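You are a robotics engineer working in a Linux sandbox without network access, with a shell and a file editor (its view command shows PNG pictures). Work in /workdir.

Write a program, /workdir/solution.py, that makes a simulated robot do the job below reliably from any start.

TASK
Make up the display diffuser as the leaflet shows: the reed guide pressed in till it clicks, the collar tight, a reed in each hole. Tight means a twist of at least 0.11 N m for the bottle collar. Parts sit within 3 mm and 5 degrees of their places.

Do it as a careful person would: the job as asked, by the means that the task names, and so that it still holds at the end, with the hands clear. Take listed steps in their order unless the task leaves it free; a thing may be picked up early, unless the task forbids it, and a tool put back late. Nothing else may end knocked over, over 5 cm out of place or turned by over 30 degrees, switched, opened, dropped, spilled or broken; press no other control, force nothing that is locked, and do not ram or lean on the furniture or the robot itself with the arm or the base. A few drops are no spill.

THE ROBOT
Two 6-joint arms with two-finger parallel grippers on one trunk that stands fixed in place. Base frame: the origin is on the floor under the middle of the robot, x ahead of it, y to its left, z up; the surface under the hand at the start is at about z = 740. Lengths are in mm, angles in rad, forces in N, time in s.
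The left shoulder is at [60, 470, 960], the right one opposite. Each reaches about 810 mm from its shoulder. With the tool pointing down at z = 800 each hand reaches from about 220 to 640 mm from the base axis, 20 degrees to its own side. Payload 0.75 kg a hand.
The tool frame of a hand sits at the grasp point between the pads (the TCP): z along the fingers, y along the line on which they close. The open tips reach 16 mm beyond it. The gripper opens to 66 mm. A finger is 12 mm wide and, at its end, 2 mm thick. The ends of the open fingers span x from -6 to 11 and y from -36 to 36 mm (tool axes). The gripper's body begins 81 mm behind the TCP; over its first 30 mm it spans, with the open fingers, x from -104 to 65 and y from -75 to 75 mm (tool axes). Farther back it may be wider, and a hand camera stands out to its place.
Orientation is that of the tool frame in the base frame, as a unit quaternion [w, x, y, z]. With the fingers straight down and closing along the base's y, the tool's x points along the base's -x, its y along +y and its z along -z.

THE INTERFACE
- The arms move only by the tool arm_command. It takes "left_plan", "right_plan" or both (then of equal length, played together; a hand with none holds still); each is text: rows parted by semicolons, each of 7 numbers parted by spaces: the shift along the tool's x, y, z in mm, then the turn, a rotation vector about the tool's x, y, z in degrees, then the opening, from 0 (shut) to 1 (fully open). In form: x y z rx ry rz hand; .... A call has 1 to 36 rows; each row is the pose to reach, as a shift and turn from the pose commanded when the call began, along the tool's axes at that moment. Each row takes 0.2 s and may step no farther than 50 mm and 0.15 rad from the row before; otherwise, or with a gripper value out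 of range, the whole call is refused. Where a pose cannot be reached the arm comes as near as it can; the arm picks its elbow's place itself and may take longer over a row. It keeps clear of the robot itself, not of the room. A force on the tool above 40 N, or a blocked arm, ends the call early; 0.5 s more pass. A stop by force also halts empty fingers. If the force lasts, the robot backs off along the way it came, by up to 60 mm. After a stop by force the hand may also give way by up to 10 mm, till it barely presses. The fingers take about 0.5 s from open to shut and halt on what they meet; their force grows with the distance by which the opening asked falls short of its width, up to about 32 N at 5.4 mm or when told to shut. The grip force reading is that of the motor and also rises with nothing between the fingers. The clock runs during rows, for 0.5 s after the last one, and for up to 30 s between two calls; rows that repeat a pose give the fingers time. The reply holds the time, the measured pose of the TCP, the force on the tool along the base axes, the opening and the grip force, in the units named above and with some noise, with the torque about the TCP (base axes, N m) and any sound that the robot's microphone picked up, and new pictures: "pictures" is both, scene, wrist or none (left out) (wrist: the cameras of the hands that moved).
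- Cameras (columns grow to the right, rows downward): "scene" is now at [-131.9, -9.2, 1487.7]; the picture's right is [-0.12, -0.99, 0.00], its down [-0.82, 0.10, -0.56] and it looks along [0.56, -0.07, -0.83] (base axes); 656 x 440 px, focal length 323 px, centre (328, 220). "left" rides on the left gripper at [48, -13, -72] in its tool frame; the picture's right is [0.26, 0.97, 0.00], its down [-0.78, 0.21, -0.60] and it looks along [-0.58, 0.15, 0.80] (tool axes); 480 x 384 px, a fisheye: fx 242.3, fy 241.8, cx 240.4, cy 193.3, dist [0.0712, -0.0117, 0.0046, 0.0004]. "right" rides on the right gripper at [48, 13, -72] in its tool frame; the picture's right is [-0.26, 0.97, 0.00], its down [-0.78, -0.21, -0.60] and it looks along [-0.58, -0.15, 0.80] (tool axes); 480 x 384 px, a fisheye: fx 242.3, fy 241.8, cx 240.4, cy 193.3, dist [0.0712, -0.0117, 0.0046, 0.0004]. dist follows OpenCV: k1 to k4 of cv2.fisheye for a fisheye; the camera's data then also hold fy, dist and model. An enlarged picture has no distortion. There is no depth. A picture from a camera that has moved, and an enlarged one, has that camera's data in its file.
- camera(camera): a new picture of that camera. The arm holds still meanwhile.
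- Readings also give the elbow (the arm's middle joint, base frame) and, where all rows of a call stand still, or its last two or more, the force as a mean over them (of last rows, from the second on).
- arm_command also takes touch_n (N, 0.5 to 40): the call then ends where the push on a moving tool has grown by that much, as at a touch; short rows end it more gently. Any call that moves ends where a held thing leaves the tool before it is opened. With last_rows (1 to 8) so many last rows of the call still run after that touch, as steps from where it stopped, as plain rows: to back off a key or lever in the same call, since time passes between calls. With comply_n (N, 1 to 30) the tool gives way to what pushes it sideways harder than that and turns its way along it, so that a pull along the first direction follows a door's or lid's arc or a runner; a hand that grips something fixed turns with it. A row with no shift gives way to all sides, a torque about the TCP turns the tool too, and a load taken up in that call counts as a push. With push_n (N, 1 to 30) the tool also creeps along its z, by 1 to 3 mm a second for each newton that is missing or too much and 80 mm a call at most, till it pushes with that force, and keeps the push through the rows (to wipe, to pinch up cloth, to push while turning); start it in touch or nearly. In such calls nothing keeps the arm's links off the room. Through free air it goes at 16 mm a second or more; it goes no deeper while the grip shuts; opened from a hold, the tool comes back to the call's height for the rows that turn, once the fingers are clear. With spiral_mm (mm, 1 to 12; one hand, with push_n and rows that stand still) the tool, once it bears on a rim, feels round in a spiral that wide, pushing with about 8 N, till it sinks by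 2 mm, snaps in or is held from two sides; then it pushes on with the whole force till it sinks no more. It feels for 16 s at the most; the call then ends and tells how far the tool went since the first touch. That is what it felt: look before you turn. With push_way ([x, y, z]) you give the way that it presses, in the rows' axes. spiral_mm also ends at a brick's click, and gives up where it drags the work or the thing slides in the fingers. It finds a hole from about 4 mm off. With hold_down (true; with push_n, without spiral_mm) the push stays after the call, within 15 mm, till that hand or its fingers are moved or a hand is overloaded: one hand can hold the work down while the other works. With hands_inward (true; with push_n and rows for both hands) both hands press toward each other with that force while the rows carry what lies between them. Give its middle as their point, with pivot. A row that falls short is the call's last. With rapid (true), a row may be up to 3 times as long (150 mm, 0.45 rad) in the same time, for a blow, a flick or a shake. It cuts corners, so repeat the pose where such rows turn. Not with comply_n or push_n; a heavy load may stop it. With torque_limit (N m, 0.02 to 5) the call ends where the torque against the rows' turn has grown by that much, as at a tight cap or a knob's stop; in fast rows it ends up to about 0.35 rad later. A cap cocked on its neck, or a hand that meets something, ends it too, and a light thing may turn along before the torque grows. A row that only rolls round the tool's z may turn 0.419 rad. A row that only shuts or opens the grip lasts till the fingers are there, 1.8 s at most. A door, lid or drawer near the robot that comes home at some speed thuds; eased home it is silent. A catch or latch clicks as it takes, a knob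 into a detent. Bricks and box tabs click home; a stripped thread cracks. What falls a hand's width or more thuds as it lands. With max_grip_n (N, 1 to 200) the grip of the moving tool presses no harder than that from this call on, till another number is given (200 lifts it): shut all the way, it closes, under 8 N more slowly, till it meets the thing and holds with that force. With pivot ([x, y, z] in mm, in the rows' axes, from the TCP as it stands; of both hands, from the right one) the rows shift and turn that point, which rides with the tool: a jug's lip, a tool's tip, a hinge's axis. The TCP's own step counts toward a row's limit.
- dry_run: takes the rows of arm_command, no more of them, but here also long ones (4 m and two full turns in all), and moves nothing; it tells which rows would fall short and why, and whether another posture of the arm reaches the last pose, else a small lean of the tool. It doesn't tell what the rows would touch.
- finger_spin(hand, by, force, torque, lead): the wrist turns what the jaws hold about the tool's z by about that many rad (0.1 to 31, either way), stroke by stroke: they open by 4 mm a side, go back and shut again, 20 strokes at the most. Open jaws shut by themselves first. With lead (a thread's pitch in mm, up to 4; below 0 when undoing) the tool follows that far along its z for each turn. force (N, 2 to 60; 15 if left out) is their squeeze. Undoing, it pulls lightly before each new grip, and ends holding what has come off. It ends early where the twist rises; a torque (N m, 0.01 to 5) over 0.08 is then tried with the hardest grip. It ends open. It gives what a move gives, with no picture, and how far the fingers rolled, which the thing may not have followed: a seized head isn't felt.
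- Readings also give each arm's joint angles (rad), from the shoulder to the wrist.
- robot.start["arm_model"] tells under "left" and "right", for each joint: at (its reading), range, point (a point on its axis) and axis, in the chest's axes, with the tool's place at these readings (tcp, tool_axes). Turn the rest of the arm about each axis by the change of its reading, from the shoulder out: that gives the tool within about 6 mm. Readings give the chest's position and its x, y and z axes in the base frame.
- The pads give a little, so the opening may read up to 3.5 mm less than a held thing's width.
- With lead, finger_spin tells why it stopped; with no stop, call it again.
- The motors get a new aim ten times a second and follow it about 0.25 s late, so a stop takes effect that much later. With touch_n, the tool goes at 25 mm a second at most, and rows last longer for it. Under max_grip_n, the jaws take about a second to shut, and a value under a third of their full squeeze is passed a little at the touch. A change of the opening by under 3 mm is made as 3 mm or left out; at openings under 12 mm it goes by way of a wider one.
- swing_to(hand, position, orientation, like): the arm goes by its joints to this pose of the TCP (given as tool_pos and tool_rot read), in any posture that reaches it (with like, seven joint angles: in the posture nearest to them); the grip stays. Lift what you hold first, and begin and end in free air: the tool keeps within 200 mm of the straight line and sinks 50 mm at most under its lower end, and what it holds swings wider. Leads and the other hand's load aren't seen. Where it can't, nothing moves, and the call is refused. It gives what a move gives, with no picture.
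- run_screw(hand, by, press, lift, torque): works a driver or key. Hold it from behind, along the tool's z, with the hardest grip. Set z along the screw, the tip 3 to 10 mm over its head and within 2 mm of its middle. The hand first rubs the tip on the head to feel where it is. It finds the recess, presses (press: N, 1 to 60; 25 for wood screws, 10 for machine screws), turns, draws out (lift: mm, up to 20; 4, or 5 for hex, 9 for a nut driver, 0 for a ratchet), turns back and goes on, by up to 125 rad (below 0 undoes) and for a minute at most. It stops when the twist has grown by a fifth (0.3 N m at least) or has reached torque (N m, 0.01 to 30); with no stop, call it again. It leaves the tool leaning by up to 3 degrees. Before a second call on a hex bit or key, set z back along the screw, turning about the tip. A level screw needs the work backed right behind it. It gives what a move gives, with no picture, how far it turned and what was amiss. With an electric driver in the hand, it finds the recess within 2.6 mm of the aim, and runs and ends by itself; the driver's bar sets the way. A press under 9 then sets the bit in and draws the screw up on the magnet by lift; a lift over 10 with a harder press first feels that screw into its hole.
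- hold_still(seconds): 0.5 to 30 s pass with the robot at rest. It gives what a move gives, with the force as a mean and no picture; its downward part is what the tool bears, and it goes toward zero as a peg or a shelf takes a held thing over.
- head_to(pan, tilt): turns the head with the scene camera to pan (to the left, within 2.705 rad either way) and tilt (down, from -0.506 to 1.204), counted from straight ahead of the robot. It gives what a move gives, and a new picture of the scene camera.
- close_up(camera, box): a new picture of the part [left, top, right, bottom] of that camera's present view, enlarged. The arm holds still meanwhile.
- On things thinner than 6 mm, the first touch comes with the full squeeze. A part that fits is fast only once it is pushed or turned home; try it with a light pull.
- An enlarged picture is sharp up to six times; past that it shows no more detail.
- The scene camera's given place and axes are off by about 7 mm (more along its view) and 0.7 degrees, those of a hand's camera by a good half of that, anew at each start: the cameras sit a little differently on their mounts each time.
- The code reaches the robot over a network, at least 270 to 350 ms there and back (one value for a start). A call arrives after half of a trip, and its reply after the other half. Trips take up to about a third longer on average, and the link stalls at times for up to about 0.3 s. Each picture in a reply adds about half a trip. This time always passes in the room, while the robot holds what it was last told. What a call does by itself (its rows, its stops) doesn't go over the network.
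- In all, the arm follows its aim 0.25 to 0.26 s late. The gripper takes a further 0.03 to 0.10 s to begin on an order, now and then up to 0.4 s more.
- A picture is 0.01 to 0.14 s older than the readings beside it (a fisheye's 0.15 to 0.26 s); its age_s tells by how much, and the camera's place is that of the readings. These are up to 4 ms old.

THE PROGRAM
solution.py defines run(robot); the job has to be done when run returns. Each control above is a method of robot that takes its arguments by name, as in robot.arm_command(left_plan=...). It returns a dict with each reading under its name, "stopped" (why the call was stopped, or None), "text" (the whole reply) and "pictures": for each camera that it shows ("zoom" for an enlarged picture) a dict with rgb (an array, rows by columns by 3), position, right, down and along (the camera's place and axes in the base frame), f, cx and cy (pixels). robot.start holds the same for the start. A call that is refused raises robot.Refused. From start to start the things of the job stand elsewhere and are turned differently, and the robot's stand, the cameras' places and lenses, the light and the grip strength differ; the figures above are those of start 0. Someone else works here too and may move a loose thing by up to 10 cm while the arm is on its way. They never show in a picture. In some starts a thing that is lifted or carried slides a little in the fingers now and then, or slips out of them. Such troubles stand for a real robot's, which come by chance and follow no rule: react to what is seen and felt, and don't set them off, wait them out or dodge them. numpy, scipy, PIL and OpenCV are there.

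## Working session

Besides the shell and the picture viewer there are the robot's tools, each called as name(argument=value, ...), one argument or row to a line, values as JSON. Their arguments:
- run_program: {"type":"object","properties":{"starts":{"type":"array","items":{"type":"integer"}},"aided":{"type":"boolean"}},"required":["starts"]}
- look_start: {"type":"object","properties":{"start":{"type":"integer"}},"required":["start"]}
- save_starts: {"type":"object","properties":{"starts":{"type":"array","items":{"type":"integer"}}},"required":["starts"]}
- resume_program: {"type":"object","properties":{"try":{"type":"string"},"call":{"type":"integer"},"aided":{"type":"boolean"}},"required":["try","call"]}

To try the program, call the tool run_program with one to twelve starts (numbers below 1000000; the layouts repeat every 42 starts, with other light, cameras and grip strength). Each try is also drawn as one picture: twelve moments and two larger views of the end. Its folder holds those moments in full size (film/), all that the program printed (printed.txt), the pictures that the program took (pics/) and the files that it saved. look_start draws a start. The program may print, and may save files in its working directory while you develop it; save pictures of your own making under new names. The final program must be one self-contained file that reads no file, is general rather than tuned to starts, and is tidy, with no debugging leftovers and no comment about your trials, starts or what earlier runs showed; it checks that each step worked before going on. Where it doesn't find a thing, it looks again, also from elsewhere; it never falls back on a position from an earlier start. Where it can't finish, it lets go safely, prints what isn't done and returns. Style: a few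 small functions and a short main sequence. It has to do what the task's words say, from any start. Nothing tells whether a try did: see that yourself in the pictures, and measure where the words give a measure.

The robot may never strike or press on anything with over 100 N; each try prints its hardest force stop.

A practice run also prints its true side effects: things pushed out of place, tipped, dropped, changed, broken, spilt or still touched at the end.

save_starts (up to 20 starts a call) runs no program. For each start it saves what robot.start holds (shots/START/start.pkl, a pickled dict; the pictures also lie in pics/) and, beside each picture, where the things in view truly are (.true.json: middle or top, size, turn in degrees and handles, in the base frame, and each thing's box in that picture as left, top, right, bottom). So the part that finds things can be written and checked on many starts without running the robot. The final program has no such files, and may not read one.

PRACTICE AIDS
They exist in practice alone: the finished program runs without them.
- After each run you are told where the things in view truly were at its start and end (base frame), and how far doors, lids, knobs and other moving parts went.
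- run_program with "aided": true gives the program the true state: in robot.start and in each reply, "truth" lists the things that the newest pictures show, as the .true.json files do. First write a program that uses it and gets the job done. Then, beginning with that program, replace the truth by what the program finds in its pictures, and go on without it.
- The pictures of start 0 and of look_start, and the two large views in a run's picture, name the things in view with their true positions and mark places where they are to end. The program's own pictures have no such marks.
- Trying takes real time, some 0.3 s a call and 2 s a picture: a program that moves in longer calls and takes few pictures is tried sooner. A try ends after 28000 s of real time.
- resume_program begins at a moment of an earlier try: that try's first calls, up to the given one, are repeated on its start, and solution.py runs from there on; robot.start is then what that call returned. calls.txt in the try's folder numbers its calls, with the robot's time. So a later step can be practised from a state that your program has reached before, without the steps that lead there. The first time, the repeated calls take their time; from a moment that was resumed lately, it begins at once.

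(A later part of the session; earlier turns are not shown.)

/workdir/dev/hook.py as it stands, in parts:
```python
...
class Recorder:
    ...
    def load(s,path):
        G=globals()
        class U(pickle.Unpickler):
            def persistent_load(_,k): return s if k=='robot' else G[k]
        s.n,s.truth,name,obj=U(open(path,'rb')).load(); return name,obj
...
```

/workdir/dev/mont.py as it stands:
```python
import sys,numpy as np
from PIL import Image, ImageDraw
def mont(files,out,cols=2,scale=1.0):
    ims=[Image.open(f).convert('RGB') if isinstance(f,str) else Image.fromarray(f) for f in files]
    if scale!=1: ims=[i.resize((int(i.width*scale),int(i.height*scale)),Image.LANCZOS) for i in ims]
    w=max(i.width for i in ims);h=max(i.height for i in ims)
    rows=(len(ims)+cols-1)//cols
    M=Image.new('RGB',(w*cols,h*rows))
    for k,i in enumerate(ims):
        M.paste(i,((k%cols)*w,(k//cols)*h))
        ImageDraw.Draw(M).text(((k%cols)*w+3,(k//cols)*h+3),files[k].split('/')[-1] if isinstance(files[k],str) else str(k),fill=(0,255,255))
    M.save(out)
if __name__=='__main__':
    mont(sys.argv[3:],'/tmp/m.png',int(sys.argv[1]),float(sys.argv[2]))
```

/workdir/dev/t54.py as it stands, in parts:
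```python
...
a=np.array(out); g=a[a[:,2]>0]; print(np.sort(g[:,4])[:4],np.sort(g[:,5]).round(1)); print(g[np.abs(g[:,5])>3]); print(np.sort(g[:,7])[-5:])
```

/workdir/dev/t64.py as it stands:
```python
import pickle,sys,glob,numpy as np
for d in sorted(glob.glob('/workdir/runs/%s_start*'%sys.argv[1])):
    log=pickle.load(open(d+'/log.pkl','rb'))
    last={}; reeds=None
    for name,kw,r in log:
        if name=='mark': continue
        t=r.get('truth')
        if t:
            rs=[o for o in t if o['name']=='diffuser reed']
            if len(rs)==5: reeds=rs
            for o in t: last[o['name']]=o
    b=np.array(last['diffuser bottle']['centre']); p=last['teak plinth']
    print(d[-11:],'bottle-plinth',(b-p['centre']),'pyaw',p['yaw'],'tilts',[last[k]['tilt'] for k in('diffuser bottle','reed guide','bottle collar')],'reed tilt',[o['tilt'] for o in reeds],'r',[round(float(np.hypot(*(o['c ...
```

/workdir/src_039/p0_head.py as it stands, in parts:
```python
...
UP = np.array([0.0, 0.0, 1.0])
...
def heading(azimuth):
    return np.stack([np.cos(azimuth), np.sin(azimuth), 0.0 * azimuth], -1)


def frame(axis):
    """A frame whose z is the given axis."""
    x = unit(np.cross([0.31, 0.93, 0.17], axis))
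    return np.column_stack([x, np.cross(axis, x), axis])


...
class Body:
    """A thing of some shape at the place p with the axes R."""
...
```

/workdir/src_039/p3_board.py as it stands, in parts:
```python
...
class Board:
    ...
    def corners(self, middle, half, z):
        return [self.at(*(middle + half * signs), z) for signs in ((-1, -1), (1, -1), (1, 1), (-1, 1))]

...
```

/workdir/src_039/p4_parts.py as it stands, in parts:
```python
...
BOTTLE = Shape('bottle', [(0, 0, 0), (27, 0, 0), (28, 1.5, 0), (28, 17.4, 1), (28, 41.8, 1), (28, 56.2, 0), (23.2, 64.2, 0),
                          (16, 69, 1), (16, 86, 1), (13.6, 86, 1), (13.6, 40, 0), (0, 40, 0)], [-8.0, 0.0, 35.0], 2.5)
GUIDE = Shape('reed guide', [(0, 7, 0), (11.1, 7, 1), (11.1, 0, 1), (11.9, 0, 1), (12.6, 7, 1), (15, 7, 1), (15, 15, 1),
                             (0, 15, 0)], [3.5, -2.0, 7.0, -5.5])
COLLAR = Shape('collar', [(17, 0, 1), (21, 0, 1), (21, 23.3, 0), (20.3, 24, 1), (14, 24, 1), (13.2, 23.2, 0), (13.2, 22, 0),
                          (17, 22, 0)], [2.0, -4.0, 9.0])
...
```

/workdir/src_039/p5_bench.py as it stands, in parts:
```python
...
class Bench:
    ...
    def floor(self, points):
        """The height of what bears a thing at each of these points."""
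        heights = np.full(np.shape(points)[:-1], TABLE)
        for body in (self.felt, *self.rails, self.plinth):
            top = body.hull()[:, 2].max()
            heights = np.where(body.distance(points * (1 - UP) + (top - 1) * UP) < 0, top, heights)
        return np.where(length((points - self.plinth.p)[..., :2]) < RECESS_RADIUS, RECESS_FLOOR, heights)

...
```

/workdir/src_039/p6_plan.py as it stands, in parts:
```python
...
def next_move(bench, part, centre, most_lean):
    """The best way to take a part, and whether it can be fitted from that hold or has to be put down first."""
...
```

run_program(
  starts=[168,170,171,172,173,175,176,178,181,182,185,187],
  aided=true,
)

```text
start 168: the program ran to its end; ended at 1362 s after 751 calls; force stops 0; side effects: none; picture: runs/047_start168/film.png
truly, at the start (base frame, mm): diffuser bottle middle [420.0, 200.0, 792.0], turned -90.0 degrees; diffuser reed middle [336.0, -140.0, 762.0], turned -180.0 degrees; diffuser reed middle [358.0, -140.0, 762.0], turned -180.0 degrees; diffuser reed middle [380.0, -140.0, 762.0], turned -180.0 degrees; diffuser reed middle [402.0, -140.0, 762.0], turned -180.0 degrees; diffuser reed middle [424.0, -140.0, 762.0], turned -180.0 degrees; reed guide middle [355.0, 200.0, 756.0], turned -56.0 degrees; bottle collar middle [411.0, 271.0, 761.0], turned 16.0 degrees; diffuser parts board middle [380.0, 50.0, 751.0], turned -90.0 degrees; teak plinth middle [390.0, 70.0, 761.0], turned -90.0 degrees; diffuser leaflet middle [733.0, 41.0, 873.0], turned -95.0 degrees
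truly, at the end (base frame, mm): diffuser bottle middle [390.0, 71.0, 798.0], turned 138.0 degrees; diffuser reed middle [383.0, 70.0, 860.0], turned 58.0 degrees; diffuser reed middle [389.0, 64.0, 860.0], turned 58.0 degrees; diffuser reed middle [398.0, 66.0, 860.0], turned 57.0 degrees; diffuser reed middle [386.0, 79.0, 860.0], turned 60.0 degrees; diffuser reed middle [397.0, 78.0, 860.0], turned 57.0 degrees; reed guide middle [390.0, 71.0, 842.0], turned 159.0 degrees; bottle collar middle [390.0, 71.0, 840.0], turned 154.0 degrees
t=1361 calls 751 survey 84; bottle 98; guide 115; collar 249; reed 140; reed 108; reed 148; reed 87; reed 95

start 170: the program ran to its end; ended at 1611 s after 878 calls; force stops 0; side effects: none; picture: runs/047_start170/film.png
truly, at the start (base frame, mm): diffuser bottle middle [553.0, 191.0, 792.0], turned 45.0 degrees; diffuser reed middle [436.0, -190.0, 762.0], turned -180.0 degrees; diffuser reed middle [458.0, -190.0, 762.0], turned -180.0 degrees; diffuser reed middle [480.0, -190.0, 762.0], turned -180.0 degrees; diffuser reed middle [502.0, -190.0, 762.0], turned -180.0 degrees; diffuser reed middle [524.0, -190.0, 762.0], turned -180.0 degrees; reed guide middle [413.0, 182.0, 756.0], turned -132.0 degrees; bottle collar middle [429.0, 244.0, 761.0], turned -18.0 degrees; teak plinth middle [490.0, 20.0, 761.0], turned -90.0 degrees; diffuser parts board middle [480.0, 0.0, 751.0], turned -90.0 degrees
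truly, at the end (base frame, mm): diffuser bottle middle [482.0, 28.0, 798.0], turned 10.0 degrees; diffuser reed middle [476.0, 29.0, 860.0], turned 48.0 degrees; diffuser reed middle [481.0, 18.0, 860.0], turned 50.0 degrees; diffuser reed middle [481.0, 37.0, 860.0], turned 49.0 degrees; diffuser reed middle [491.0, 23.0, 860.0], turned 49.0 degrees; diffuser reed middle [489.0, 34.0, 860.0], turned 49.0 degrees; reed guide middle [482.0, 28.0, 842.0], turned 89.0 degrees; bottle collar middle [482.0, 28.0, 840.0], turned 140.0 degrees
t=1611 calls 878 survey 90; bottle 82; guide 121; collar 559; reed 133; reed 92; reed 107; reed 87; reed 98

start 171: the program ran to its end; ended at 1472 s after 783 calls; force stops 0; side effects: none; picture: runs/047_start171/film.png
truly, at the start (base frame, mm): diffuser bottle middle [406.0, 212.0, 792.0], turned 91.0 degrees; diffuser reed middle [286.0, -140.0, 762.0], turned -180.0 degrees; diffuser reed middle [308.0, -140.0, 762.0], turned -180.0 degrees; diffuser reed middle [330.0, -140.0, 762.0], turned -180.0 degrees; diffuser reed middle [352.0, -140.0, 762.0], turned -180.0 degrees; diffuser reed middle [374.0, -140.0, 762.0], turned -180.0 degrees; reed guide middle [330.0, 189.0, 756.0], turned -34.0 degrees; bottle collar middle [223.0, 264.0, 758.0], turned -68.0 degrees; teak plinth middle [340.0, 70.0, 761.0], turned -90.0 degrees; diffuser parts board middle [330.0, 50.0, 751.0], turned -90.0 degrees
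truly, at the end (base frame, mm): diffuser bottle middle [337.0, 71.0, 798.0], turned -47.0 degrees; diffuser reed middle [343.0, 78.0, 860.0], turned 55.0 degrees; diffuser reed middle [331.0, 68.0, 860.0], turned 62.0 degrees; diffuser reed middle [337.0, 65.0, 860.0], turned 62.0 degrees; diffuser reed middle [332.0, 80.0, 860.0], turned 65.0 degrees; diffuser reed middle [347.0, 70.0, 860.0], turned 61.0 degrees; reed guide middle [337.0, 71.0, 842.0], turned -179.0 degrees; bottle collar middle [337.0, 71.0, 840.0], turned 86.0 degrees
t=1472 calls 783 survey 117; bottle 133; guide 132; collar 319; reed 136; reed 102; reed 94; reed 98; reed 97

start 172: the program ran to its end; ended at 1773 s after 978 calls; force stops 0; side effects: none; picture: runs/047_start172/film.png
truly, at the start (base frame, mm): diffuser bottle middle [559.0, 184.0, 792.0], turned -54.0 degrees; diffuser reed middle [436.0, -190.0, 762.0], turned -180.0 degrees; diffuser reed middle [458.0, -190.0, 762.0], turned -180.0 degrees; diffuser reed middle [480.0, -190.0, 762.0], turned -180.0 degrees; diffuser reed middle [502.0, -190.0, 762.0], turned -180.0 degrees; diffuser reed middle [524.0, -190.0, 762.0], turned -180.0 degrees; reed guide middle [372.0, 178.0, 748.0], turned -43.0 degrees; bottle collar middle [439.0, 224.0, 761.0], turned -45.0 degrees; teak plinth middle [490.0, 20.0, 761.0], turned -90.0 degrees; diffuser parts board middle [480.0, 0.0, 751.0], turned -90.0 degrees
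truly, at the end (base frame, mm): diffuser bottle middle [477.0, 34.0, 798.0], turned -141.0 degrees; diffuser reed middle [486.0, 37.0, 860.0], turned 49.0 degrees; diffuser reed middle [480.0, 41.0, 860.0], turned 51.0 degrees; diffuser reed middle [470.0, 41.0, 860.0], turned 51.0 degrees; diffuser reed middle [471.0, 31.0, 860.0], turned 50.0 degrees; diffuser reed middle [479.0, 25.0, 860.0], turned 49.0 degrees; reed guide middle [477.0, 34.0, 842.0], turned -13.0 degrees; bottle collar middle [477.0, 34.0, 840.0], turned 0.0 degrees
t=1773 calls 978 survey 86; bottle 209; guide 172; collar 542; reed 120; reed 103; reed 99; reed 96; reed 98

start 173: the program ran to its end; ended at 1614 s after 854 calls; force stops 0; side effects: none; picture: runs/047_start173/film.png
truly, at the start (base frame, mm): diffuser bottle middle [544.0, -266.0, 768.0], turned 97.0 degrees; diffuser reed middle [336.0, -340.0, 762.0], turned -180.0 degrees; diffuser reed middle [358.0, -340.0, 762.0], turned -180.0 degrees; diffuser reed middle [380.0, -340.0, 762.0], turned -180.0 degrees; diffuser reed middle [402.0, -340.0, 762.0], turned -180.0 degrees; diffuser reed middle [424.0, -340.0, 762.0], turned -180.0 degrees; reed guide middle [467.0, 12.0, 756.0], turned 110.0 degrees; bottle collar middle [482.0, 82.0, 759.0], turned 159.0 degrees; teak plinth middle [390.0, -130.0, 761.0], turned -90.0 degrees; diffuser parts board middle [380.0, -150.0, 751.0], turned -90.0 degrees
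truly, at the end (base frame, mm): diffuser bottle middle [387.0, -131.0, 798.0], turned 165.0 degrees; diffuser reed middle [388.0, -140.0, 860.0], turned 43.0 degrees; diffuser reed middle [381.0, -123.0, 860.0], turned 47.0 degrees; diffuser reed middle [381.0, -133.0, 860.0], turned 45.0 degrees; diffuser reed middle [392.0, -124.0, 860.0], turned 47.0 degrees; diffuser reed middle [394.0, -133.0, 860.0], turned 42.0 degrees; reed guide middle [387.0, -131.0, 842.0], turned 122.0 degrees; bottle collar middle [387.0, -131.0, 840.0], turned 160.0 degrees; diffuser parts board middle [379.0, -150.0, 751.0], turned -90.0 degrees
t=1614 calls 854 survey 103; bottle 230; guide 120; collar 391; reed 131; reed 97; reed 95; reed 88; reed 103

start 175: the program ran to its end; ended at 1578 s after 845 calls; force stops 0; side effects: none; picture: runs/047_start175/film.png
truly, at the start (base frame, mm): diffuser bottle middle [445.0, -67.0, 788.0], turned 100.0 degrees; diffuser reed middle [286.0, -290.0, 762.0], turned 180.0 degrees; diffuser reed middle [308.0, -290.0, 762.0], turned 180.0 degrees; diffuser reed middle [330.0, -290.0, 762.0], turned 180.0 degrees; diffuser reed middle [352.0, -290.0, 762.0], turned 180.0 degrees; diffuser reed middle [374.0, -290.0, 762.0], turned 180.0 degrees; reed guide middle [243.0, -181.0, 756.0], turned 2.0 degrees; bottle collar middle [200.0, 127.0, 752.0], turned -98.0 degrees; teak plinth middle [340.0, -80.0, 761.0], turned -90.0 degrees; diffuser parts board middle [330.0, -100.0, 751.0], turned -90.0 degrees; diffuser leaflet middle [646.0, -133.0, 873.0], turned -97.0 degrees
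truly, at the end (base frame, mm): diffuser bottle middle [339.0, -82.0, 798.0], turned -137.0 degrees; diffuser reed middle [331.0, -88.0, 860.0], turned 56.0 degrees; diffuser reed middle [333.0, -78.0, 860.0], turned 55.0 degrees; diffuser reed middle [343.0, -87.0, 860.0], turned 56.0 degrees; diffuser reed middle [341.0, -73.0, 860.0], turned 55.0 degrees; diffuser reed middle [347.0, -82.0, 860.0], turned 51.0 degrees; reed guide middle [339.0, -82.0, 842.0], turned -78.0 degrees; bottle collar middle [339.0, -82.0, 840.0], turned 112.0 degrees
t355 Setback: the bottle has slipped out of the fingers
t=1578 calls 845 survey 94; bottle 209; guide 133; collar 364; reed 140; reed 100; reed 100; reed 94; reed 107

start 176: the program ran to its end; ended at 1777 s after 975 calls; force stops 0; side effects: none; picture: runs/047_start176/film.png
truly, at the start (base frame, mm): diffuser bottle middle [421.0, 158.0, 792.0], turned -121.0 degrees; diffuser reed middle [286.0, -240.0, 762.0], turned -180.0 degrees; diffuser reed middle [308.0, -240.0, 762.0], turned -180.0 degrees; diffuser reed middle [330.0, -240.0, 762.0], turned -180.0 degrees; diffuser reed middle [352.0, -240.0, 762.0], turned -180.0 degrees; diffuser reed middle [374.0, -240.0, 762.0], turned -180.0 degrees; reed guide middle [468.0, -45.0, 748.0], turned -30.0 degrees; bottle collar middle [189.0, 170.0, 752.0], turned -91.0 degrees; teak plinth middle [340.0, -30.0, 761.0], turned -90.0 degrees; diffuser parts board middle [330.0, -50.0, 751.0], turned -90.0 degrees
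truly, at the end (base frame, mm): diffuser bottle middle [340.0, -33.0, 798.0], turned -178.0 degrees; diffuser reed middle [345.0, -25.0, 860.0], turned 57.0 degrees; diffuser reed middle [349.0, -35.0, 860.0], turned 56.0 degrees; diffuser reed middle [333.0, -25.0, 860.0], turned 58.0 degrees; diffuser reed middle [340.0, -39.0, 860.0], turned 56.0 degrees; diffuser reed middle [331.0, -36.0, 860.0], turned 57.0 degrees; reed guide middle [340.0, -33.0, 842.0], turned 173.0 degrees; bottle collar middle [340.0, -33.0, 840.0], turned 172.0 degrees
t=1777 calls 975 survey 103; bottle 177; guide 282; collar 480; reed 123; reed 94; reed 85; reed 90; reed 95

start 178: the program ran to its end; ended at 1782 s after 907 calls; force stops 0; side effects: none; picture: runs/047_start178/film.png
truly, at the start (base frame, mm): diffuser bottle middle [337.0, 105.0, 792.0], turned -94.0 degrees; diffuser reed middle [286.0, -290.0, 762.0], turned -180.0 degrees; diffuser reed middle [308.0, -290.0, 762.0], turned -180.0 degrees; diffuser reed middle [330.0, -290.0, 762.0], turned -180.0 degrees; diffuser reed middle [352.0, -290.0, 762.0], turned -180.0 degrees; diffuser reed middle [374.0, -290.0, 762.0], turned -180.0 degrees; reed guide middle [218.0, -172.0, 754.0], turned -146.0 degrees; bottle collar middle [218.0, 6.0, 757.0], turned -46.0 degrees; teak plinth middle [340.0, -80.0, 761.0], turned -90.0 degrees; diffuser parts board middle [330.0, -100.0, 751.0], turned -90.0 degrees; diffuser leaflet middle [650.0, -92.0, 873.0], turned -81.0 degrees
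truly, at the end (base frame, mm): diffuser bottle middle [340.0, -81.0, 798.0], turned -171.0 degrees; diffuser reed middle [336.0, -86.0, 860.0], turned 53.0 degrees; diffuser reed middle [332.0, -75.0, 860.0], turned 54.0 degrees; diffuser reed middle [342.0, -87.0, 860.0], turned 52.0 degrees; diffuser reed middle [339.0, -72.0, 860.0], turned 56.0 degrees; diffuser reed middle [347.0, -79.0, 860.0], turned 53.0 degrees; reed guide middle [340.0, -81.0, 842.0], turned -9.0 degrees; bottle collar middle [340.0, -81.0, 840.0], turned -50.0 degrees
t=1782 calls 907 survey 237; bottle 133; guide 281; collar 345; reed 125; reed 96; reed 95; reed 104; reed 105

start 181: the program ran to its end; ended at 1689 s after 844 calls; force stops 0; side effects: none; picture: runs/047_start181/film.png
truly, at the start (base frame, mm): diffuser bottle middle [480.0, 100.0, 792.0], turned 55.0 degrees; diffuser reed middle [386.0, -290.0, 762.0], turned -180.0 degrees; diffuser reed middle [408.0, -290.0, 762.0], turned -180.0 degrees; diffuser reed middle [430.0, -290.0, 762.0], turned -180.0 degrees; diffuser reed middle [452.0, -290.0, 762.0], turned -180.0 degrees; diffuser reed middle [474.0, -290.0, 762.0], turned -180.0 degrees; reed guide middle [540.0, -10.0, 747.0], turned 133.0 degrees; bottle collar middle [397.0, 141.0, 761.0], turned 130.0 degrees; teak plinth middle [440.0, -80.0, 761.0], turned -90.0 degrees; diffuser parts board middle [430.0, -100.0, 751.0], turned -90.0 degrees
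truly, at the end (base frame, mm): diffuser bottle middle [437.0, -80.0, 798.0], turned 89.0 degrees; diffuser reed middle [440.0, -74.0, 860.0], turned 45.0 degrees; diffuser reed middle [431.0, -73.0, 860.0], turned 47.0 degrees; diffuser reed middle [438.0, -87.0, 860.0], turned 47.0 degrees; diffuser reed middle [428.0, -84.0, 860.0], turned 46.0 degrees; diffuser reed middle [443.0, -83.0, 860.0], turned 45.0 degrees; reed guide middle [437.0, -80.0, 842.0], turned 103.0 degrees; bottle collar middle [437.0, -80.0, 840.0], turned 65.0 degrees
t844 Setback: the collar has slipped out of the fingers
t=1689 calls 844 survey 134; bottle 112; guide 226; collar 428; reed 135; reed 98; reed 100; reed 90; reed 100

start 182: the program ran to its end; ended at 1054 s after 444 calls; force stops 0; side effects: none; picture: runs/047_start182/film.png
truly, at the start (base frame, mm): diffuser bottle middle [557.0, 217.0, 792.0], turned -102.0 degrees; diffuser reed middle [436.0, -140.0, 762.0], turned 180.0 degrees; diffuser reed middle [458.0, -140.0, 762.0], turned 180.0 degrees; diffuser reed middle [480.0, -140.0, 762.0], turned 180.0 degrees; diffuser reed middle [502.0, -140.0, 762.0], turned 180.0 degrees; diffuser reed middle [524.0, -140.0, 762.0], turned 180.0 degrees; reed guide middle [595.0, -31.0, 754.0], turned -80.0 degrees; bottle collar middle [333.0, 300.0, 752.0], turned 119.0 degrees; teak plinth middle [490.0, 70.0, 761.0], turned -90.0 degrees; diffuser parts board middle [480.0, 50.0, 751.0], turned -90.0 degrees
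truly, at the end (base frame, mm): diffuser bottle middle [490.0, 68.0, 798.0], turned -106.0 degrees; diffuser reed middle [436.0, -140.0, 762.0], turned 180.0 degrees; diffuser reed middle [458.0, -140.0, 762.0], turned 180.0 degrees; diffuser reed middle [480.0, -140.0, 762.0], turned 180.0 degrees; diffuser reed middle [502.0, -140.0, 762.0], turned 180.0 degrees; diffuser reed middle [524.0, -140.0, 762.0], turned 180.0 degrees; reed guide middle [663.0, -72.0, 754.0], turned -100.0 degrees; bottle collar middle [333.0, 300.0, 752.0], turned 119.0 degrees
t448 Setback: the reed guide is no longer where it was
t900 Setback: no hand can take the reed guide
t934 Setback: no hand can take the reed guide
t967 Setback: no hand can take the reed guide
t1001 Setback: no hand can take the reed guide
t1035 Setback: no hand can take the reed guide
t1053 Stopped: too many setbacks. Not done: the reed guide, the collar, a reed, a reed, a reed, a reed, a reed.
t=1053 calls 444 survey 96; bottle 105

start 185: the program ran to its end; ended at 1449 s after 758 calls; force stops 0; side effects: none; picture: runs/047_start185/film.png
truly, at the start (base frame, mm): diffuser bottle middle [421.0, 77.0, 792.0], turned 91.0 degrees; diffuser reed middle [336.0, -290.0, 762.0], turned -180.0 degrees; diffuser reed middle [358.0, -290.0, 762.0], turned -180.0 degrees; diffuser reed middle [380.0, -290.0, 762.0], turned -180.0 degrees; diffuser reed middle [402.0, -290.0, 762.0], turned -180.0 degrees; diffuser reed middle [424.0, -290.0, 762.0], turned -180.0 degrees; reed guide middle [297.0, -200.0, 756.0], turned -128.0 degrees; bottle collar middle [300.0, 131.0, 761.0], turned 167.0 degrees; teak plinth middle [390.0, -80.0, 761.0], turned -90.0 degrees; diffuser parts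 board middle [380.0, -100.0, 751.0], turned -90.0 degrees
truly, at the end (base frame, mm): diffuser bottle middle [388.0, -84.0, 798.0], turned 94.0 degrees; diffuser reed middle [384.0, -78.0, 860.0], turned 51.0 degrees; diffuser reed middle [382.0, -85.0, 860.0], turned 51.0 degrees; diffuser reed middle [388.0, -93.0, 860.0], turned 49.0 degrees; diffuser reed middle [395.0, -86.0, 860.0], turned 49.0 degrees; diffuser reed middle [393.0, -79.0, 860.0], turned 51.0 degrees; reed guide middle [388.0, -84.0, 842.0], turned -173.0 degrees; bottle collar middle [388.0, -84.0, 840.0], turned -46.0 degrees
t=1449 calls 758 survey 90; bottle 122; guide 122; collar 323; reed 130; reed 111; reed 101; reed 96; reed 113

start 187: the program ran to its end; ended at 1415 s after 771 calls; force stops 0; side effects: none; picture: runs/047_start187/film.png
truly, at the start (base frame, mm): diffuser bottle middle [420.0, 100.0, 792.0], turned -90.0 degrees; diffuser reed middle [336.0, -240.0, 762.0], turned -180.0 degrees; diffuser reed middle [358.0, -240.0, 762.0], turned -180.0 degrees; diffuser reed middle [380.0, -240.0, 762.0], turned -180.0 degrees; diffuser reed middle [402.0, -240.0, 762.0], turned -180.0 degrees; diffuser reed middle [424.0, -240.0, 762.0], turned -180.0 degrees; reed guide middle [348.0, 130.0, 756.0], turned -160.0 degrees; bottle collar middle [441.0, 190.0, 761.0], turned -110.0 degrees; teak plinth middle [390.0, -30.0, 761.0], turned -90.0 degrees; diffuser parts board middle [380.0, -50.0, 751.0], turned -90.0 degrees
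truly, at the end (base frame, mm): diffuser bottle middle [389.0, -30.0, 798.0], turned -77.0 degrees; diffuser reed middle [398.0, -27.0, 860.0], turned 52.0 degrees; diffuser reed middle [389.0, -24.0, 860.0], turned 54.0 degrees; diffuser reed middle [395.0, -39.0, 860.0], turned 49.0 degrees; diffuser reed middle [384.0, -34.0, 860.0], turned 51.0 degrees; diffuser reed middle [382.0, -29.0, 860.0], turned 53.0 degrees; reed guide middle [389.0, -30.0, 842.0], turned -154.0 degrees; bottle collar middle [389.0, -30.0, 840.0], turned 80.0 degrees
t=1415 calls 771 survey 85; bottle 111; guide 151; collar 349; reed 128; reed 95; reed 91; reed 85; reed 90
```

```bash
cd /workdir/dev; python3 t76.py 047; python3 t64.py 047 | tail -3; sed -n '/STEP seat_guide/,$p' ../runs/047_start182/trace.txt | cut -c1-200 | head -70
```

```text
55 std [ 0.68  0.63  0.89  1.76  1.75  0.71  3.75 10.41  7.3 ] mean [ 1.55  7.61  7.06 -1.11 -0.13  0.13 -0.35  0.27 -0.31]
corr r0 vs drift out 0.5874550790267198 [0.29 7.38] resid 0.7168395870493486
tilt r_start r0 | out tang out_after_feel | dq0 dq3 dq5
47_start171 r   3.0   7.2   5.7  -3.4  -4.6   0.8  -1.0  -2.0   5.0
47_start175 r   3.0   7.1   6.3  -2.4  -0.1   0.5   6.0  16.0  -5.0
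47_start187 r   3.0   8.9  10.0   0.9   1.5   0.7   0.0   9.0  -6.0
47_start168 r   2.0   8.1   7.1  -2.6  -3.0  -0.6  -7.0 -24.0  12.0
47_start168 r   2.0   8.0   8.0  -2.4   0.4  -1.1   0.0 -11.0   4.0
47_start170 r   2.0   7.8   7.1  -1.7  -1.3   0.1   2.0   7.0  -5.0
47_start170 r   2.0   8.1   6.7   0.5   2.6   1.1  -4.0 -13.0   6.0
47_start170 r   2.0   8.0   7.1  -1.6  -0.1  -0.1  -2.0  12.0  -8.0
out -9 -1.5 [ 1 10 15  2]
out -1.5 -0.5 [1 4 3]
out -0.5 0.5 [0 4 5]
out 0.5 1.5 [1 2 3 1]
out 1.5 9 [0 2 1]
tang 0 1 [ 1 12 13  1]
tang 1 2 [0 4 7 1]
tang 2 9 [2 6 7 1]
47_start182 bottle-plinth [ 0. -1. 37.] pyaw -90.0 tilts [0, 90, 0] reed tilt [90, 90, 90, 90, 90] r [214.9, 210.4, 208.2, 208.3, 210.8]
47_start185 bottle-plinth [ 0. -1. 37.] pyaw -91.0 tilts [0, 0, 0] reed tilt [0, 1, 2, 0, 2] r [7.2, 6.1, 9.0, 7.3, 7.1]
47_start187 bottle-plinth [ 0.  0. 37.] pyaw -91.0 tilts [0, 0, 0] reed tilt [2, 2, 3, 1, 1] r [9.5, 6.0, 10.8, 6.4, 7.1]
 201  413.6 STEP seat_guide
 201  413.6 locate(reed guide)
 201  413.6 = locate reed guide@[595.2 -31.3 755.1] tilt 89.3 m5.6 s0.63 n180
 201  413.6 fetch(reed guide, [488.3  56.8 842.5], 0.45)
 201  413.6  locate(reed guide)
 201  413.6  = locate reed guide@[595.2 -31.3 755.1] tilt 89.3 m5.6 s0.63 n180
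 201  413.6  take(pick(right cost 4.7 lean -120 grip 3.5), reed guide@[595.2 -31.3 755.1] tilt 89.3 m5.6 s0.63 n180)
 201  413.6   travel(left, [ 310.  470. 1050.], z[ 0.  0. -1.])
 206  432.2   grip(right, 45.00) -> 
 206  432.2   travel(right, [572.4 -58.6 796.8], z[ 0.46  0.31 -0.83])
 212  448.1   fit take 1 reed guide@[584.6 -36.9 756.7] tilt 93.8 m0.6 s0.32 n124 d [-10.6  -5.5   1.6] TRUE [663.0, -72.0, 754.0] tilt 90 yaw -100.0 0.3s
 212  448.1  xx take Setback the reed guide is no longer where it was
 212  448.1 xx fetch Setback the reed guide is no longer where it was
 212  448.1 PRINT Setback: the reed guide is no longer where it was
 212  448.1 recover()
 213  450.3  grip(right, 65.00) -> 
 214  452.3  travel(right, [ 310. -470. 1050.], z[ 0.  0. -1.])
 219  466.4 fit fitted 1 plinth@[490.4  69.5 756. ] tilt 0.0 m3.4 s0.98 n86 d [-0. -0. -0.]  0.2s
 219  466.4 locate(reed guide)
 219  466.4  inspect(reed guide@[595.2 -31.3 755.1] tilt 89.3 m5.6 s0.63 n180)
 220  468.2   grip(right, 66.00) -> 
 220  468.2   travel(right, [547.7 -63.7 836.9], z[ 0.42  0.24 -0.88])
 226  483.6   fit make_out 1 reed guide@[592.5 -36.8 740. ] tilt 89.2 m-1.7 s0.03 n179 d [ -2.7  -5.5 -15.1] TRUE [663.0, -72.0, 754.0] tilt 90 yaw -100.0 0.3s
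 226  483.6   fit make_out 1 reed guide@[586.2 -34.8 752.8] tilt 36.8 m-0.5 s0.12 n67 d [ 0.2 -0.9 -0.2] TRUE [663.0, -72.0, 754.0] tilt 90 yaw -100.0 0.2s
 226  483.6   fit make_out 1 collar@[574.7 -19.7 763.4] tilt 54.0 m3.3 s0.68 n117 d [-0.9  4.1  1.2] TRUE [333.0, 300.0, 752.0] tilt 0 yaw 119.0 0.2s
 226  483.6   fit make_out 1 reed guide@[569.7 -38.8 773.3] tilt 6.0 m-1.1 s0.06 n86 d [-1.1  1.2  2.9] TRUE [663.0, -72.0, 754.0] tilt 90 yaw -100.0 0.2s
 226  483.6  travel(right, [ 310. -470. 1050.], z[ 0.  0. -1.])
 233  500.6  guesses([], reed guide, 10) -> [reed guide@[659.3 -72.  757.5] tilt 91.1 m1.6 s0.81 n88]
 233  500.6  inspect(reed guide@[659.3 -72.  757.5] tilt 91.1 m1.6 s0.81 n88)
 233  500.6   grip(right, 66.00) -> 
 233  500.6   travel(right, [ 618.8 -140.7  824.5], z[ 0.34  0.59 -0.73])
 239  518.2   fit make_out 1 reed guide@[662.2 -73.4 755.7] tilt 90.6 m3.5 s0.70 n92 d [ 2.9 -1.4 -1.8] TRUE [663.0, -72.0, 754.0] tilt 90 yaw -100.0 0.2s
 239  518.2   fit make_out 1 reed guide@[662.3 -73.2 755.6] tilt 90.5 m3.4 s0.72 n92 d [ 0.1  0.1 -0.1] TRUE [663.0, -72.0, 754.0] tilt 90 yaw -100.0 0.2s
 239  518.2   fit make_out 1 collar@[666.2 -93.  768.3] tilt 31.1 m3.5 s0.73 n116 d [ 0.3 -1.8  7.2] TRUE [333.0, 300.0, 752.0] tilt 0 yaw 119.0 0.2s
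 239  518.2   fit make_out 1 reed guide@[650.4 -95.3 771.3] tilt 4.8 m0.4 s0.21 n90 d [ 6.   0.8 -1.5] TRUE [663.0, -72.0, 754.0] tilt 90 yaw -100.0 0.2s
 239  518.2  travel(right, [ 310. -470. 1050.], z[ 0.  0. -1.])
 243  534.6  grip(left, 66.00) -> 
 243  534.6  travel(left, [193.4 267.6 934.1], z[-0. -0. -1.])
 248  544.4  guesses([], reed guide, 5) -> [reed guide@[202.  256.8 757.1] tilt 87.1 m2.6 s0.53 n118, reed guide@[223.4 111.6 758. ] tilt 89.9 m1.7 s0.54 n168, reed guide@[184.4 267.4 759. ] tilt 91.5
 248  544.4  inspect(reed guide@[202.  256.8 757.1] tilt 87.1 m2.6 s0.53 n118)
 248  544.4   grip(left, 66.00) -> 
 248  544.4   travel(left, [219.  240.9 851.1], z[-0.25  0.   -0.97])
 253  555.6   fit make_out 1 reed guide@[208.4 251.1 757.1] tilt 85.9 m0.8 s0.40 n165 d [ 6.3 -5.7  0. ] TRUE [663.0, -72.0, 754.0] tilt 90 yaw -100.0 0.2s
 253  555.6   fit make_out 1 reed guide@[208.3 259.7 757. ] tilt 85.8 m0.9 s0.39 n164 d [-0.1 -2.4  2.2] TRUE [663.0, -72.0, 754.0] tilt 90 yaw -100.0 0.2s
 253  555.6   fit make_out 1 collar@[212.5 252.9 762.8] tilt 85.8 m1.8 s0.56 n116 d [-0.2 -1.8  2.1] TRUE [333.0, 300.0, 752.0] tilt 0 yaw 119.0 0.2s
 253  555.6   fit make_out 1 reed guide@[209.7 260.  775.4] tilt 4.0 m-0.8 s0.04 n54 d [3.3 0.1 2.8] TRUE [663.0, -72.0, 754.0] tilt 90 yaw -100.0 0.2s
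 253  555.6  grip(left, 66.00) -> 
 253  555.6  travel(left, [193.4 127.6 934.1], z[-0. -0. -1.])
 258  567.0  guesses([], reed guide, 5) -> [reed guide@[222.2   7.6 758.6] tilt 90.0 m1.9 s0.52 n166, reed guide@[200.8 134.6 757.4] tilt 87.0 m1.1 s0.50 n121]
 258  567.0  inspect(reed guide@[222.2   7.6 758.6] tilt 90.0 m1.9 s0.52 n166)
 258  567.0   grip(left, 66.00) -> 
 258  567.0   travel(left, [215.4  -8.2 854.4], z[ 0.  0. -1.])
 263  578.5   fit make_out 1 reed guide@[232.1  11.2 770.6] tilt 75.2 m-0.7 s0.10 n165 d [ 9.9  3.5 12. ] TRUE [663.0, -72.0, 754.0] tilt 90 yaw -100.0 0.3s
 263  578.5   fit make_out 1 reed guide@[231.1  -6.5 757.8] tilt 113.8 m1.3 s0.33 n165 d [ 2.3 -4.6 -1.9] TRUE [663.0, -72.0, 754.0] tilt 90 yaw -100.0 0.2s
 263  578.5   fit make_out 1 collar@[224.   15.  761.8] tilt 66.5 m2.3 s0.67 n117 d [ 1.1 -2.6 -2.6] TRUE [333.0, 300.0, 752.0] tilt 0 yaw 119.0 0.2s
 263  578.5   fit make_out 1 reed guide@[239.2   0.8 747.2] tilt 0.0 m-0.9 s0.04 n67 d [ 5.7  2.2 -0.3] TRUE [663.0, -72.0, 754.0] tilt 90 yaw -100.0 0.2s
 263  578.5  travel(left, [ 310.  470. 1050.], z[ 0.  0. -1.])
 267  594.9  grip(right, 66.00) -> 
 267  594.9  travel(right, [192.2 -71.  933.8], z[ 0.  0. -1.])
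 273  607.9  guesses([], reed guide, 5) -> []
 273  607.9  grip(right, 66.00) -> 
 273  607.9  travel(right, [ 192.2 -211.   933.8], z[ 0.  0. -1.])
 278  617.4  guesses([], reed guide, 5) -> [reed guide@[ 183.5 -170.9  759.7] tilt 90.8 m1.8 s0.40 n126]
 278  617.4  inspect(reed guide@[ 183.5 -170.9  759.7] tilt 90.8 m1.8 s0.40 n126)
 278  617.4   grip(right, 66.00) -> 
 278  617.4   travel(right, [ 223.5 -177.8  845.6], z[-0.48  0.   -0.88])
 283  628.0   fit make_out 1 reed guide@[ 183.5 -161.9  751.9] tilt 98.7 m0.1 s0.29 n102 d [ 0.   9.1 -7.8] TRUE [663.0, -72.0, 754.0] tilt 90 yaw -100.0 0.2s
 283  628.0   fit make_out 1 reed guide@[ 180.5 -161.7  760. ] tilt 105.0 m2.0 s0.50 n165 d [0.1 0.  0.3] TRUE [663.0, -72.0, 754.0] tilt 90 yaw -100.0 0.2s
 283  628.0   fit make_out 1 collar@[ 181.4 -170.6  765.3] tilt 98.1 m1.6 s0.30 n117 d [-1.  -0.6 -2.7] TRUE [333.0, 300.0, 752.0] tilt 0 yaw 119.0 0.2s
 283  628.0   fit make_out 1 reed guide@[ 180.8 -163.9  771.6] tilt 5.4 m0.1 s0.34 n64 d [-3.  -3.  -3.3] TRUE [663.0, -72.0, 754.0] tilt 90 yaw -100.0 0.2s
```

```bash
cd /workdir; cat src/p6_plan.py
```

```text
# ---------------------------------------------------------------- planning

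PAD = np.array([1.0, 0.0, 11.0])
SQUEEZE = 15.0
SPINS = turn(np.outer(np.arange(48) * np.pi / 24, UP))
Pick = namedtuple('Pick', 'cost arm held p R')


def within(q):
    return np.all((q > LOWEST + [0.05, 0.05, 0.15, 0.05, 0.05, 0.05]) & (q < HIGHEST - 0.05), -1)


def strain(q):
    """How awkward a posture is."""
    elbow = 2 * np.maximum(1.1 - q[..., 2], 0) + np.maximum(q[..., 2] - 2.4, 0)
    wrist = 0.3 * np.abs(q[..., 3]) + 2 * np.maximum(0.5 - np.abs(q[..., 4]), 0) + 0.1 * np.abs(q[..., 5])
    return np.where(within(q), 4 * elbow ** 2 + wrist, np.inf)


def rate(bench, arm, p, R, opening, back=0.0, but=(), shown=None):
    """The cost of each of these tool poses; endless where the hand cannot be, or cannot come from so far back.

    A pose with hardly any room costs more than SQUEEZE.
    shown is a point that the hand should not hide from the camera on the head.
    """
    lean = angle(R[..., 2], -UP)
    cost = np.maximum(*(strain(arm.joints(p - k * R[..., 2], R)) for k in (0, back)))
    cost = np.where(lean < 1.1, cost + 0.6 * lean + 2 * np.abs(R[..., 2, 1]), np.inf)
    fit, points = np.isfinite(cost), hand_points(opening)
    if back:
        points = np.vstack([points, points[::3] - back / 2 * UP, points[::3] - back * UP])
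    cloud = p[fit, None] + points @ np.swapaxes(R[fit], 1, 2)
    margin = np.minimum(3.0 - 0.07 * points[:, 2], 10)
    for body in bench.things(but):
        room = np.min(body.distance(cloud) - margin, -1)
        cost[fit] += np.where(room > -5, np.exp(-np.abs(room) / 6) + 3 * np.maximum(-room, 0) + SQUEEZE * (room < -1.5), np.inf)
    if shown is not None:
        sight = unit(bench.scene.view.p - shown)
        aside = np.where((cloud - shown) @ sight > 25, length(np.cross(cloud - shown, sight)), np.inf)
        cost[fit] += 2 * np.exp(-aside.min(-1) / 15)
    return cost


def viewing(arm, target, distance, R):
    """Where the TCP is when the hand's camera has a target well in view."""
    return target - np.asarray(distance)[..., None] * (R @ unit([-0.3, 0.1 * arm.side, 0.95])) - R @ arm.mount[0]


def vantage(bench, arms, target, distance, radius, but=()):
    """The arm and the pose from which a ball round a point is best seen."""
    azimuth, pitch, far = grid(np.arange(12) * np.pi / 6, np.arange(-0.75, 0.8, 0.25), distance * np.array([1, 1.3, 1.7]))
    R, rim, options = facing(azimuth, pitch), circle(target, radius, 8)[0], []
    for rank, arm in enumerate(arms):
        p = viewing(arm, target, far, R)
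        eyes = p + R @ arm.mount[0]
        sights = rim[:, None] + unit(eyes[:, None] - rim)[:, :, None] * np.arange(10, 160, 10)[:, None]
        hidden = np.mean(bench.room(sights, but).min(-1) < 2, -1)
        cost = rate(bench, arm, p - 15 * UP, R, JAWS) + 2 * far / distance + 6 * hidden + 0.3 * rank
        options.append((cost.min(), rank, p[cost.argmin()], R[cost.argmin()]))
    cost, rank, p, R = min(options)
    if not np.isfinite(cost):
        raise Setback('no hand can get a look')
    return arms[rank], p, R


def opening_for(shape):
    return min(2 * shape.radius + 15, JAWS)


def run_up(held):
    """How far the hand draws back to be clear of what it holds."""
    return max(35 - held.hull()[:, 2].min(), 35) if held.shape is not REED else 40.0


def lean_of(held):
    """By how much the tool leans when it holds this part upright."""
    return np.arctan2(-held.axis[0], -held.axis[2])


def hold_of(shape, height, lean):
    """A part in the tool's frame. The guide is taken higher by as much as a leaning fingertip dips, to keep its plug free."""
    own = facing(0, lean).T
    dip = 9 * np.sin(lean) if shape is GUIDE and height == GUIDE.grips[0] and 0 < lean < 0.5 else 0
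    return Body(shape, PAD - (height + dip) * own[:, 2], own)


def picks(bench, arm, part, leans):
    """The best way to take a part for each of these leans of the tool against the part's axis."""
    axes = facing(bearing(part.axis), np.pi - angle(part.axis, UP)) @ SPINS
    but = [part, bench.table, bench.felt] if part.shape is REED else [part]
    found = []
    for lean in leans:
        best = Pick(np.inf, arm, None, None, None)
        for rank, height in enumerate(part.shape.grips):
            if best.cost < 2 + rank ** 2:
                break
            held = hold_of(part.shape, height, lean)
            R = axes @ held.R.T
            p = part.p - R @ held.p
            cost = rate(bench, arm, p, R, opening_for(part.shape), run_up(held), but) + rank ** 2
            if cost.min() < best.cost:
                best = Pick(cost.min(), arm, held, p[cost.argmin()], R[cost.argmin()])
        found += [best] if best.held else []
    return found


def placings(held, centre, tilt):
    """The tool poses, all round, at which a held part has its middle at this point and this tilt."""
    lean = lean_of(held)
    R = facing(0, lean - np.copysign(tilt, lean))
    R = SPINS @ turn_onto(R @ held.axis, R @ facing(0, lean)[2]) @ R
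    return centre - R @ held.p, R


def best_placing(bench, arm, held, centre, tilt, but=(), shown=None):
    """The cost and the tool pose of the best way to bring a held part there; a lying one must be takable from its top."""
    p, R = placings(held, centre, tilt)
    cost = rate(bench, arm, p, R, opening_for(held.shape), run_up(held), but, shown)
    cost[bench.room(p[:, None] + held.hull() @ np.swapaxes(R, 1, 2), [bench.table, bench.felt, *but]).min(1) < 5] = np.inf
    if tilt == np.pi / 2 and held.shape is not REED:
        again = facing(bearing(-R @ held.axis), 0.7)
        cost += np.minimum(rate(bench, arm, centre - again @ PAD, again, opening_for(held.shape), 40, but), 6)
    return cost.min(), p[cost.argmin()], R[cost.argmin()]


def free_spots(bench, arms, but=()):
    """Level, roomy places that these arms reach with ease, the best first."""
    places = bench.board.centre + box(np.arange(-140, 161, 20), np.arange(-300, 301, 20), 0) @ bench.board.R.T
    rim = bench.felt.distance(places + 400 * UP)
    places[:, 2] = bench.floor(places)
    room = np.minimum(bench.room(places + 12 * UP, [bench.table, bench.felt, *but]), 2 * np.abs(rim))
    far = np.max([length((places - arm.base)[:, :2]) for arm in arms], 0)
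    cost = np.exp((55 - room) / 25) + (np.maximum(far - 480, 0) / 100) ** 2 + 0.3 * (rim > 0)
    spots = []
    while len(spots) < 5 and np.isfinite(cost.min()):
        spots.append(places[cost.argmin()])
        cost[(length(places - spots[-1]) < 50) | (room < 40)] = np.inf
    return spots


def best_stop(bench, arms, held, but=()):
    """The cost, pose and tilt at which the first of these arms best puts a part down, as upright as it can."""
    spots = free_spots(bench, arms, but)
    for tilt in [np.pi / 2] if held.shape is REED else [0, np.pi / 2, np.pi]:
        if abs(abs(lean_of(held)) - tilt) < 1.1:
            middle = max(held.shape.radius, 10) if tilt == np.pi / 2 else held.shape.height / 2
            cost, p, R = min(((cost + 0.2 * rank, p, R) for rank, spot in enumerate(spots) for cost, p, R in
                              [best_placing(bench, arms[0], held, spot + middle * UP, tilt, but)]), key=lambda one: one[0])
            if cost < SQUEEZE:
                return cost + 4 * tilt, p, R
    return np.inf, None, None


def nearest_first(bench, point):
    return sorted(bench.arms, key=lambda arm: length((point - arm.base)[:2]))


def stack(bench):
    """The plinth and the parts that stand on it."""
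    return [body for body in (bench.plinth, *bench.parts.values()) if length((body.p - bench.plinth.p)[:2]) < RECESS_RADIUS]


def next_move(bench, part, centre, most_lean):
    """The best way to take a part, and whether it can be fitted from that hold or has to be put down first."""
    arms, moves = nearest_first(bench, centre), []
    builders = [arm for arm in arms if arm is arms[0] or length((centre - arm.base)[:2]) < 540]
    leans = [lean for lean in np.radians(np.arange(-175, 181, 5)) if abs(abs(lean) - angle(part.axis, UP)) < 1.1]
    for pick in sorted((pick for arm in arms for pick in picks(bench, arm, part, leans)), key=lambda pick: pick.cost):
        lean, least = abs(lean_of(pick.held)), min([move[0] for move in moves], default=np.inf)
        if pick.arm in builders and lean < most_lean and pick.cost < least:
            cost = best_placing(bench, pick.arm, pick.held, centre, 0, [part, *stack(bench)], centre + part.shape.foot)[0]
            moves.append((pick.cost + cost + 3.5 * lean - 1.5 * lean_of(pick.held), pick, True))
        if pick.cost + 4 < least:
            moves.append((pick.cost + best_stop(bench, [pick.arm, arms[0]], pick.held, [part])[0] + 4, pick, False))
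    cost, *move = min(moves, key=lambda move: move[0], default=[np.inf])
    if not np.isfinite(cost):
        raise Setback('no hand can take the %s' % part.shape.name)
    return move


def way_to(bench, arm, goal, lowest):
    """Joint angles that lead to the goal, no higher above this level than it takes to keep clear of everything."""
    points = np.vstack([hand_points(round(max(arm.width, arm.opening)))] + ([arm.held.hull()] if arm.held else []))
    ways = []
    for level, inward in zip(*grid(lowest + np.array([0, 30, 60, 100, 150, 220]), (0, 70))):
        stops = [arm.q, goal]
        for q in stops[:2]:
            p, R = arm.pose(q)
            rise = max(level - (p + points @ R.T)[:, 2].min(), 0)
            stops.insert(-1, np.clip(arm.joints(p + [-inward, 0, rise], R, q), LOWEST + 0.1, HIGHEST - 0.05) if rise + inward else q)
        p, R = arm.pose(np.vstack([np.linspace(a, b, count) for a, b, count in zip(stops, stops[1:], (6, 24, 6))]))
        room = bench.room(p[:, None] + points @ np.swapaxes(R, 1, 2)).min(1)
        wanted = np.minimum(np.minimum(room[0] + 0.2 * length(p - p[0]), room[-1] + 0.2 * length(p - p[-1])), 30)
        ways.append((max(np.max(wanted - room), 3), len(ways), stops[1:]))
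        if ways[-1][0] == 3:
            break
    return min(ways)[2]
```

View /workdir/runs/047_start182/film.png

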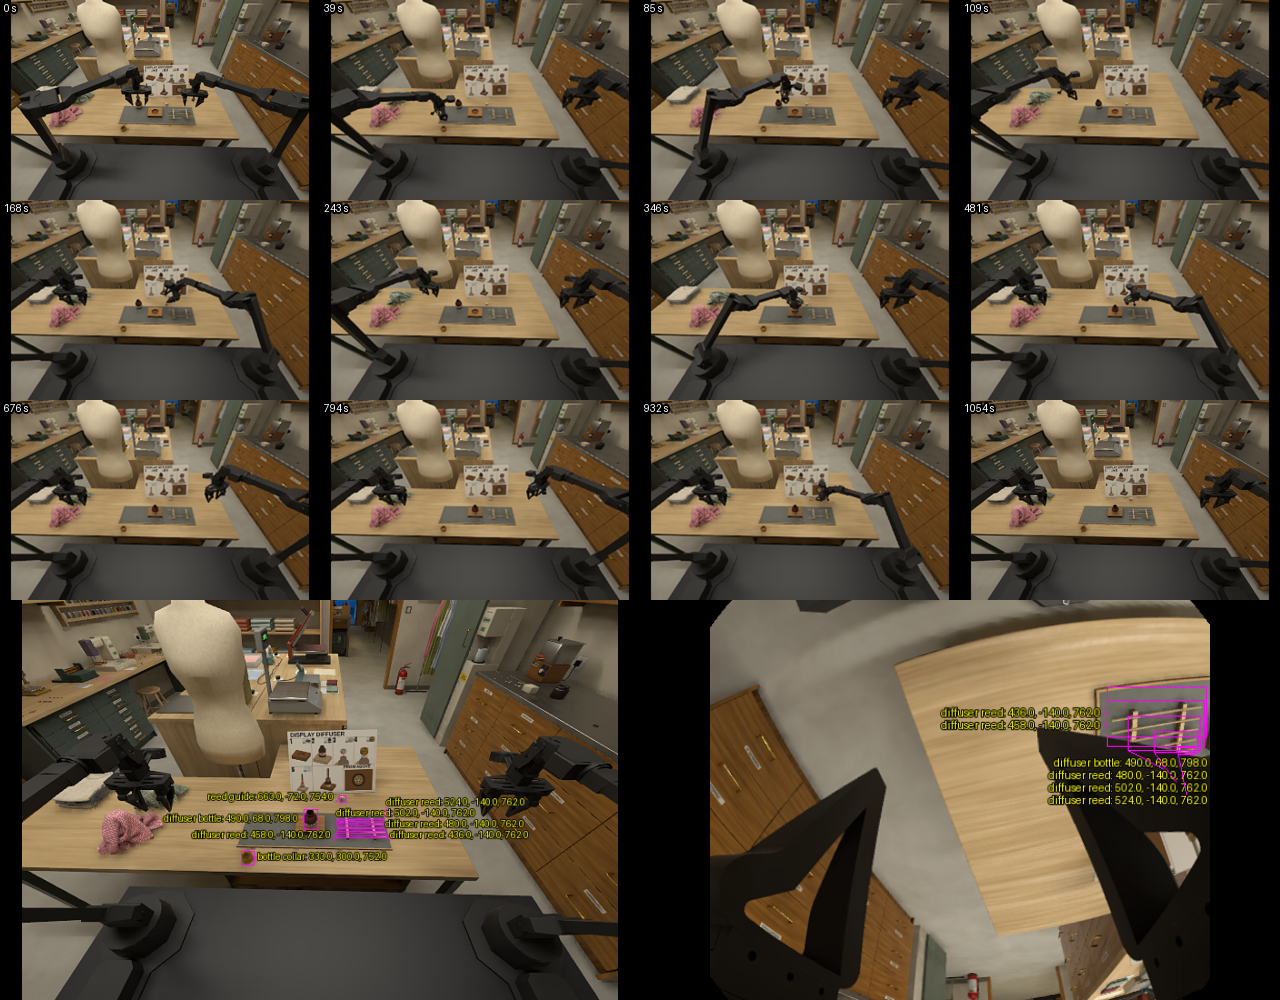

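```bash
cd /workdir/dev; cat > st.py <<'E'
from lib import *
class _U(pickle.Unpickler):
    def persistent_load(_,k): return None if k=='robot' else G[k]
def state(path,g):
    global G; G=g
    return _U(open(path,'rb')).load()[3]
E
cat > t77.py <<'E'
from lib import *
import st, lib
from multiprocessing import Pool
bench=st.state('/workdir/runs/047_start182/state_201.pkl',vars(lib))
print(bench.leaflet.p,bench.board.centre,[a.base for a in bench.arms])
def test(a):
    name,x,y,kind=a; shape={'g':GUIDE,'c':COLLAR,'b':BOTTLE}[name]
    out=''
    axes=[heading(np.radians(k)) for k in range(0,360,45)] if kind=='side' else [UP] if kind=='up' else [-UP]
    bad=0
    for ax in axes:
        R=frame(ax); p=np.array([x,y,0.]); p[2]=bench.floor(p)-(shape.corners@R[2]).min()
        part=Body(shape,p,R)
        bench.parts={k:v for k,v in P0.items() if k is BOTTLE and shape is not BOTTLE}; bench.parts[shape]=part
        try: next_move(bench,part,bench.plinth.p+86*UP,0.75 if shape is BOTTLE else 0.45)
        except Setback: bad+=1
    return bad
P0=dict(bench.parts)
xs,ys=np.arange(560,721,40),np.arange(-300,301,75)
with Pool(os.cpu_count()) as pool:
  for name,kind in (('g','side'),('g','up'),('g','down'),('c','side'),('c','up'),('b','up'),('b','side')):
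    r=np.reshape(pool.map(test,[(name,x,y,kind) for x in xs for y in ys]),(len(xs),-1)); print(name,kind); print(np.column_stack([xs,r]))
E
nproc; time python3 t77.py
```

```text
2
[711.76 -42.51 740.01] [478.  38.   0.] [array([ 62.43, 460.65, 960.71]), array([  53.93, -483.66,  959.14])]
Still running in the background as job /tmp/bash_jobs.1000/98e249c6263f (pid 15001).
```

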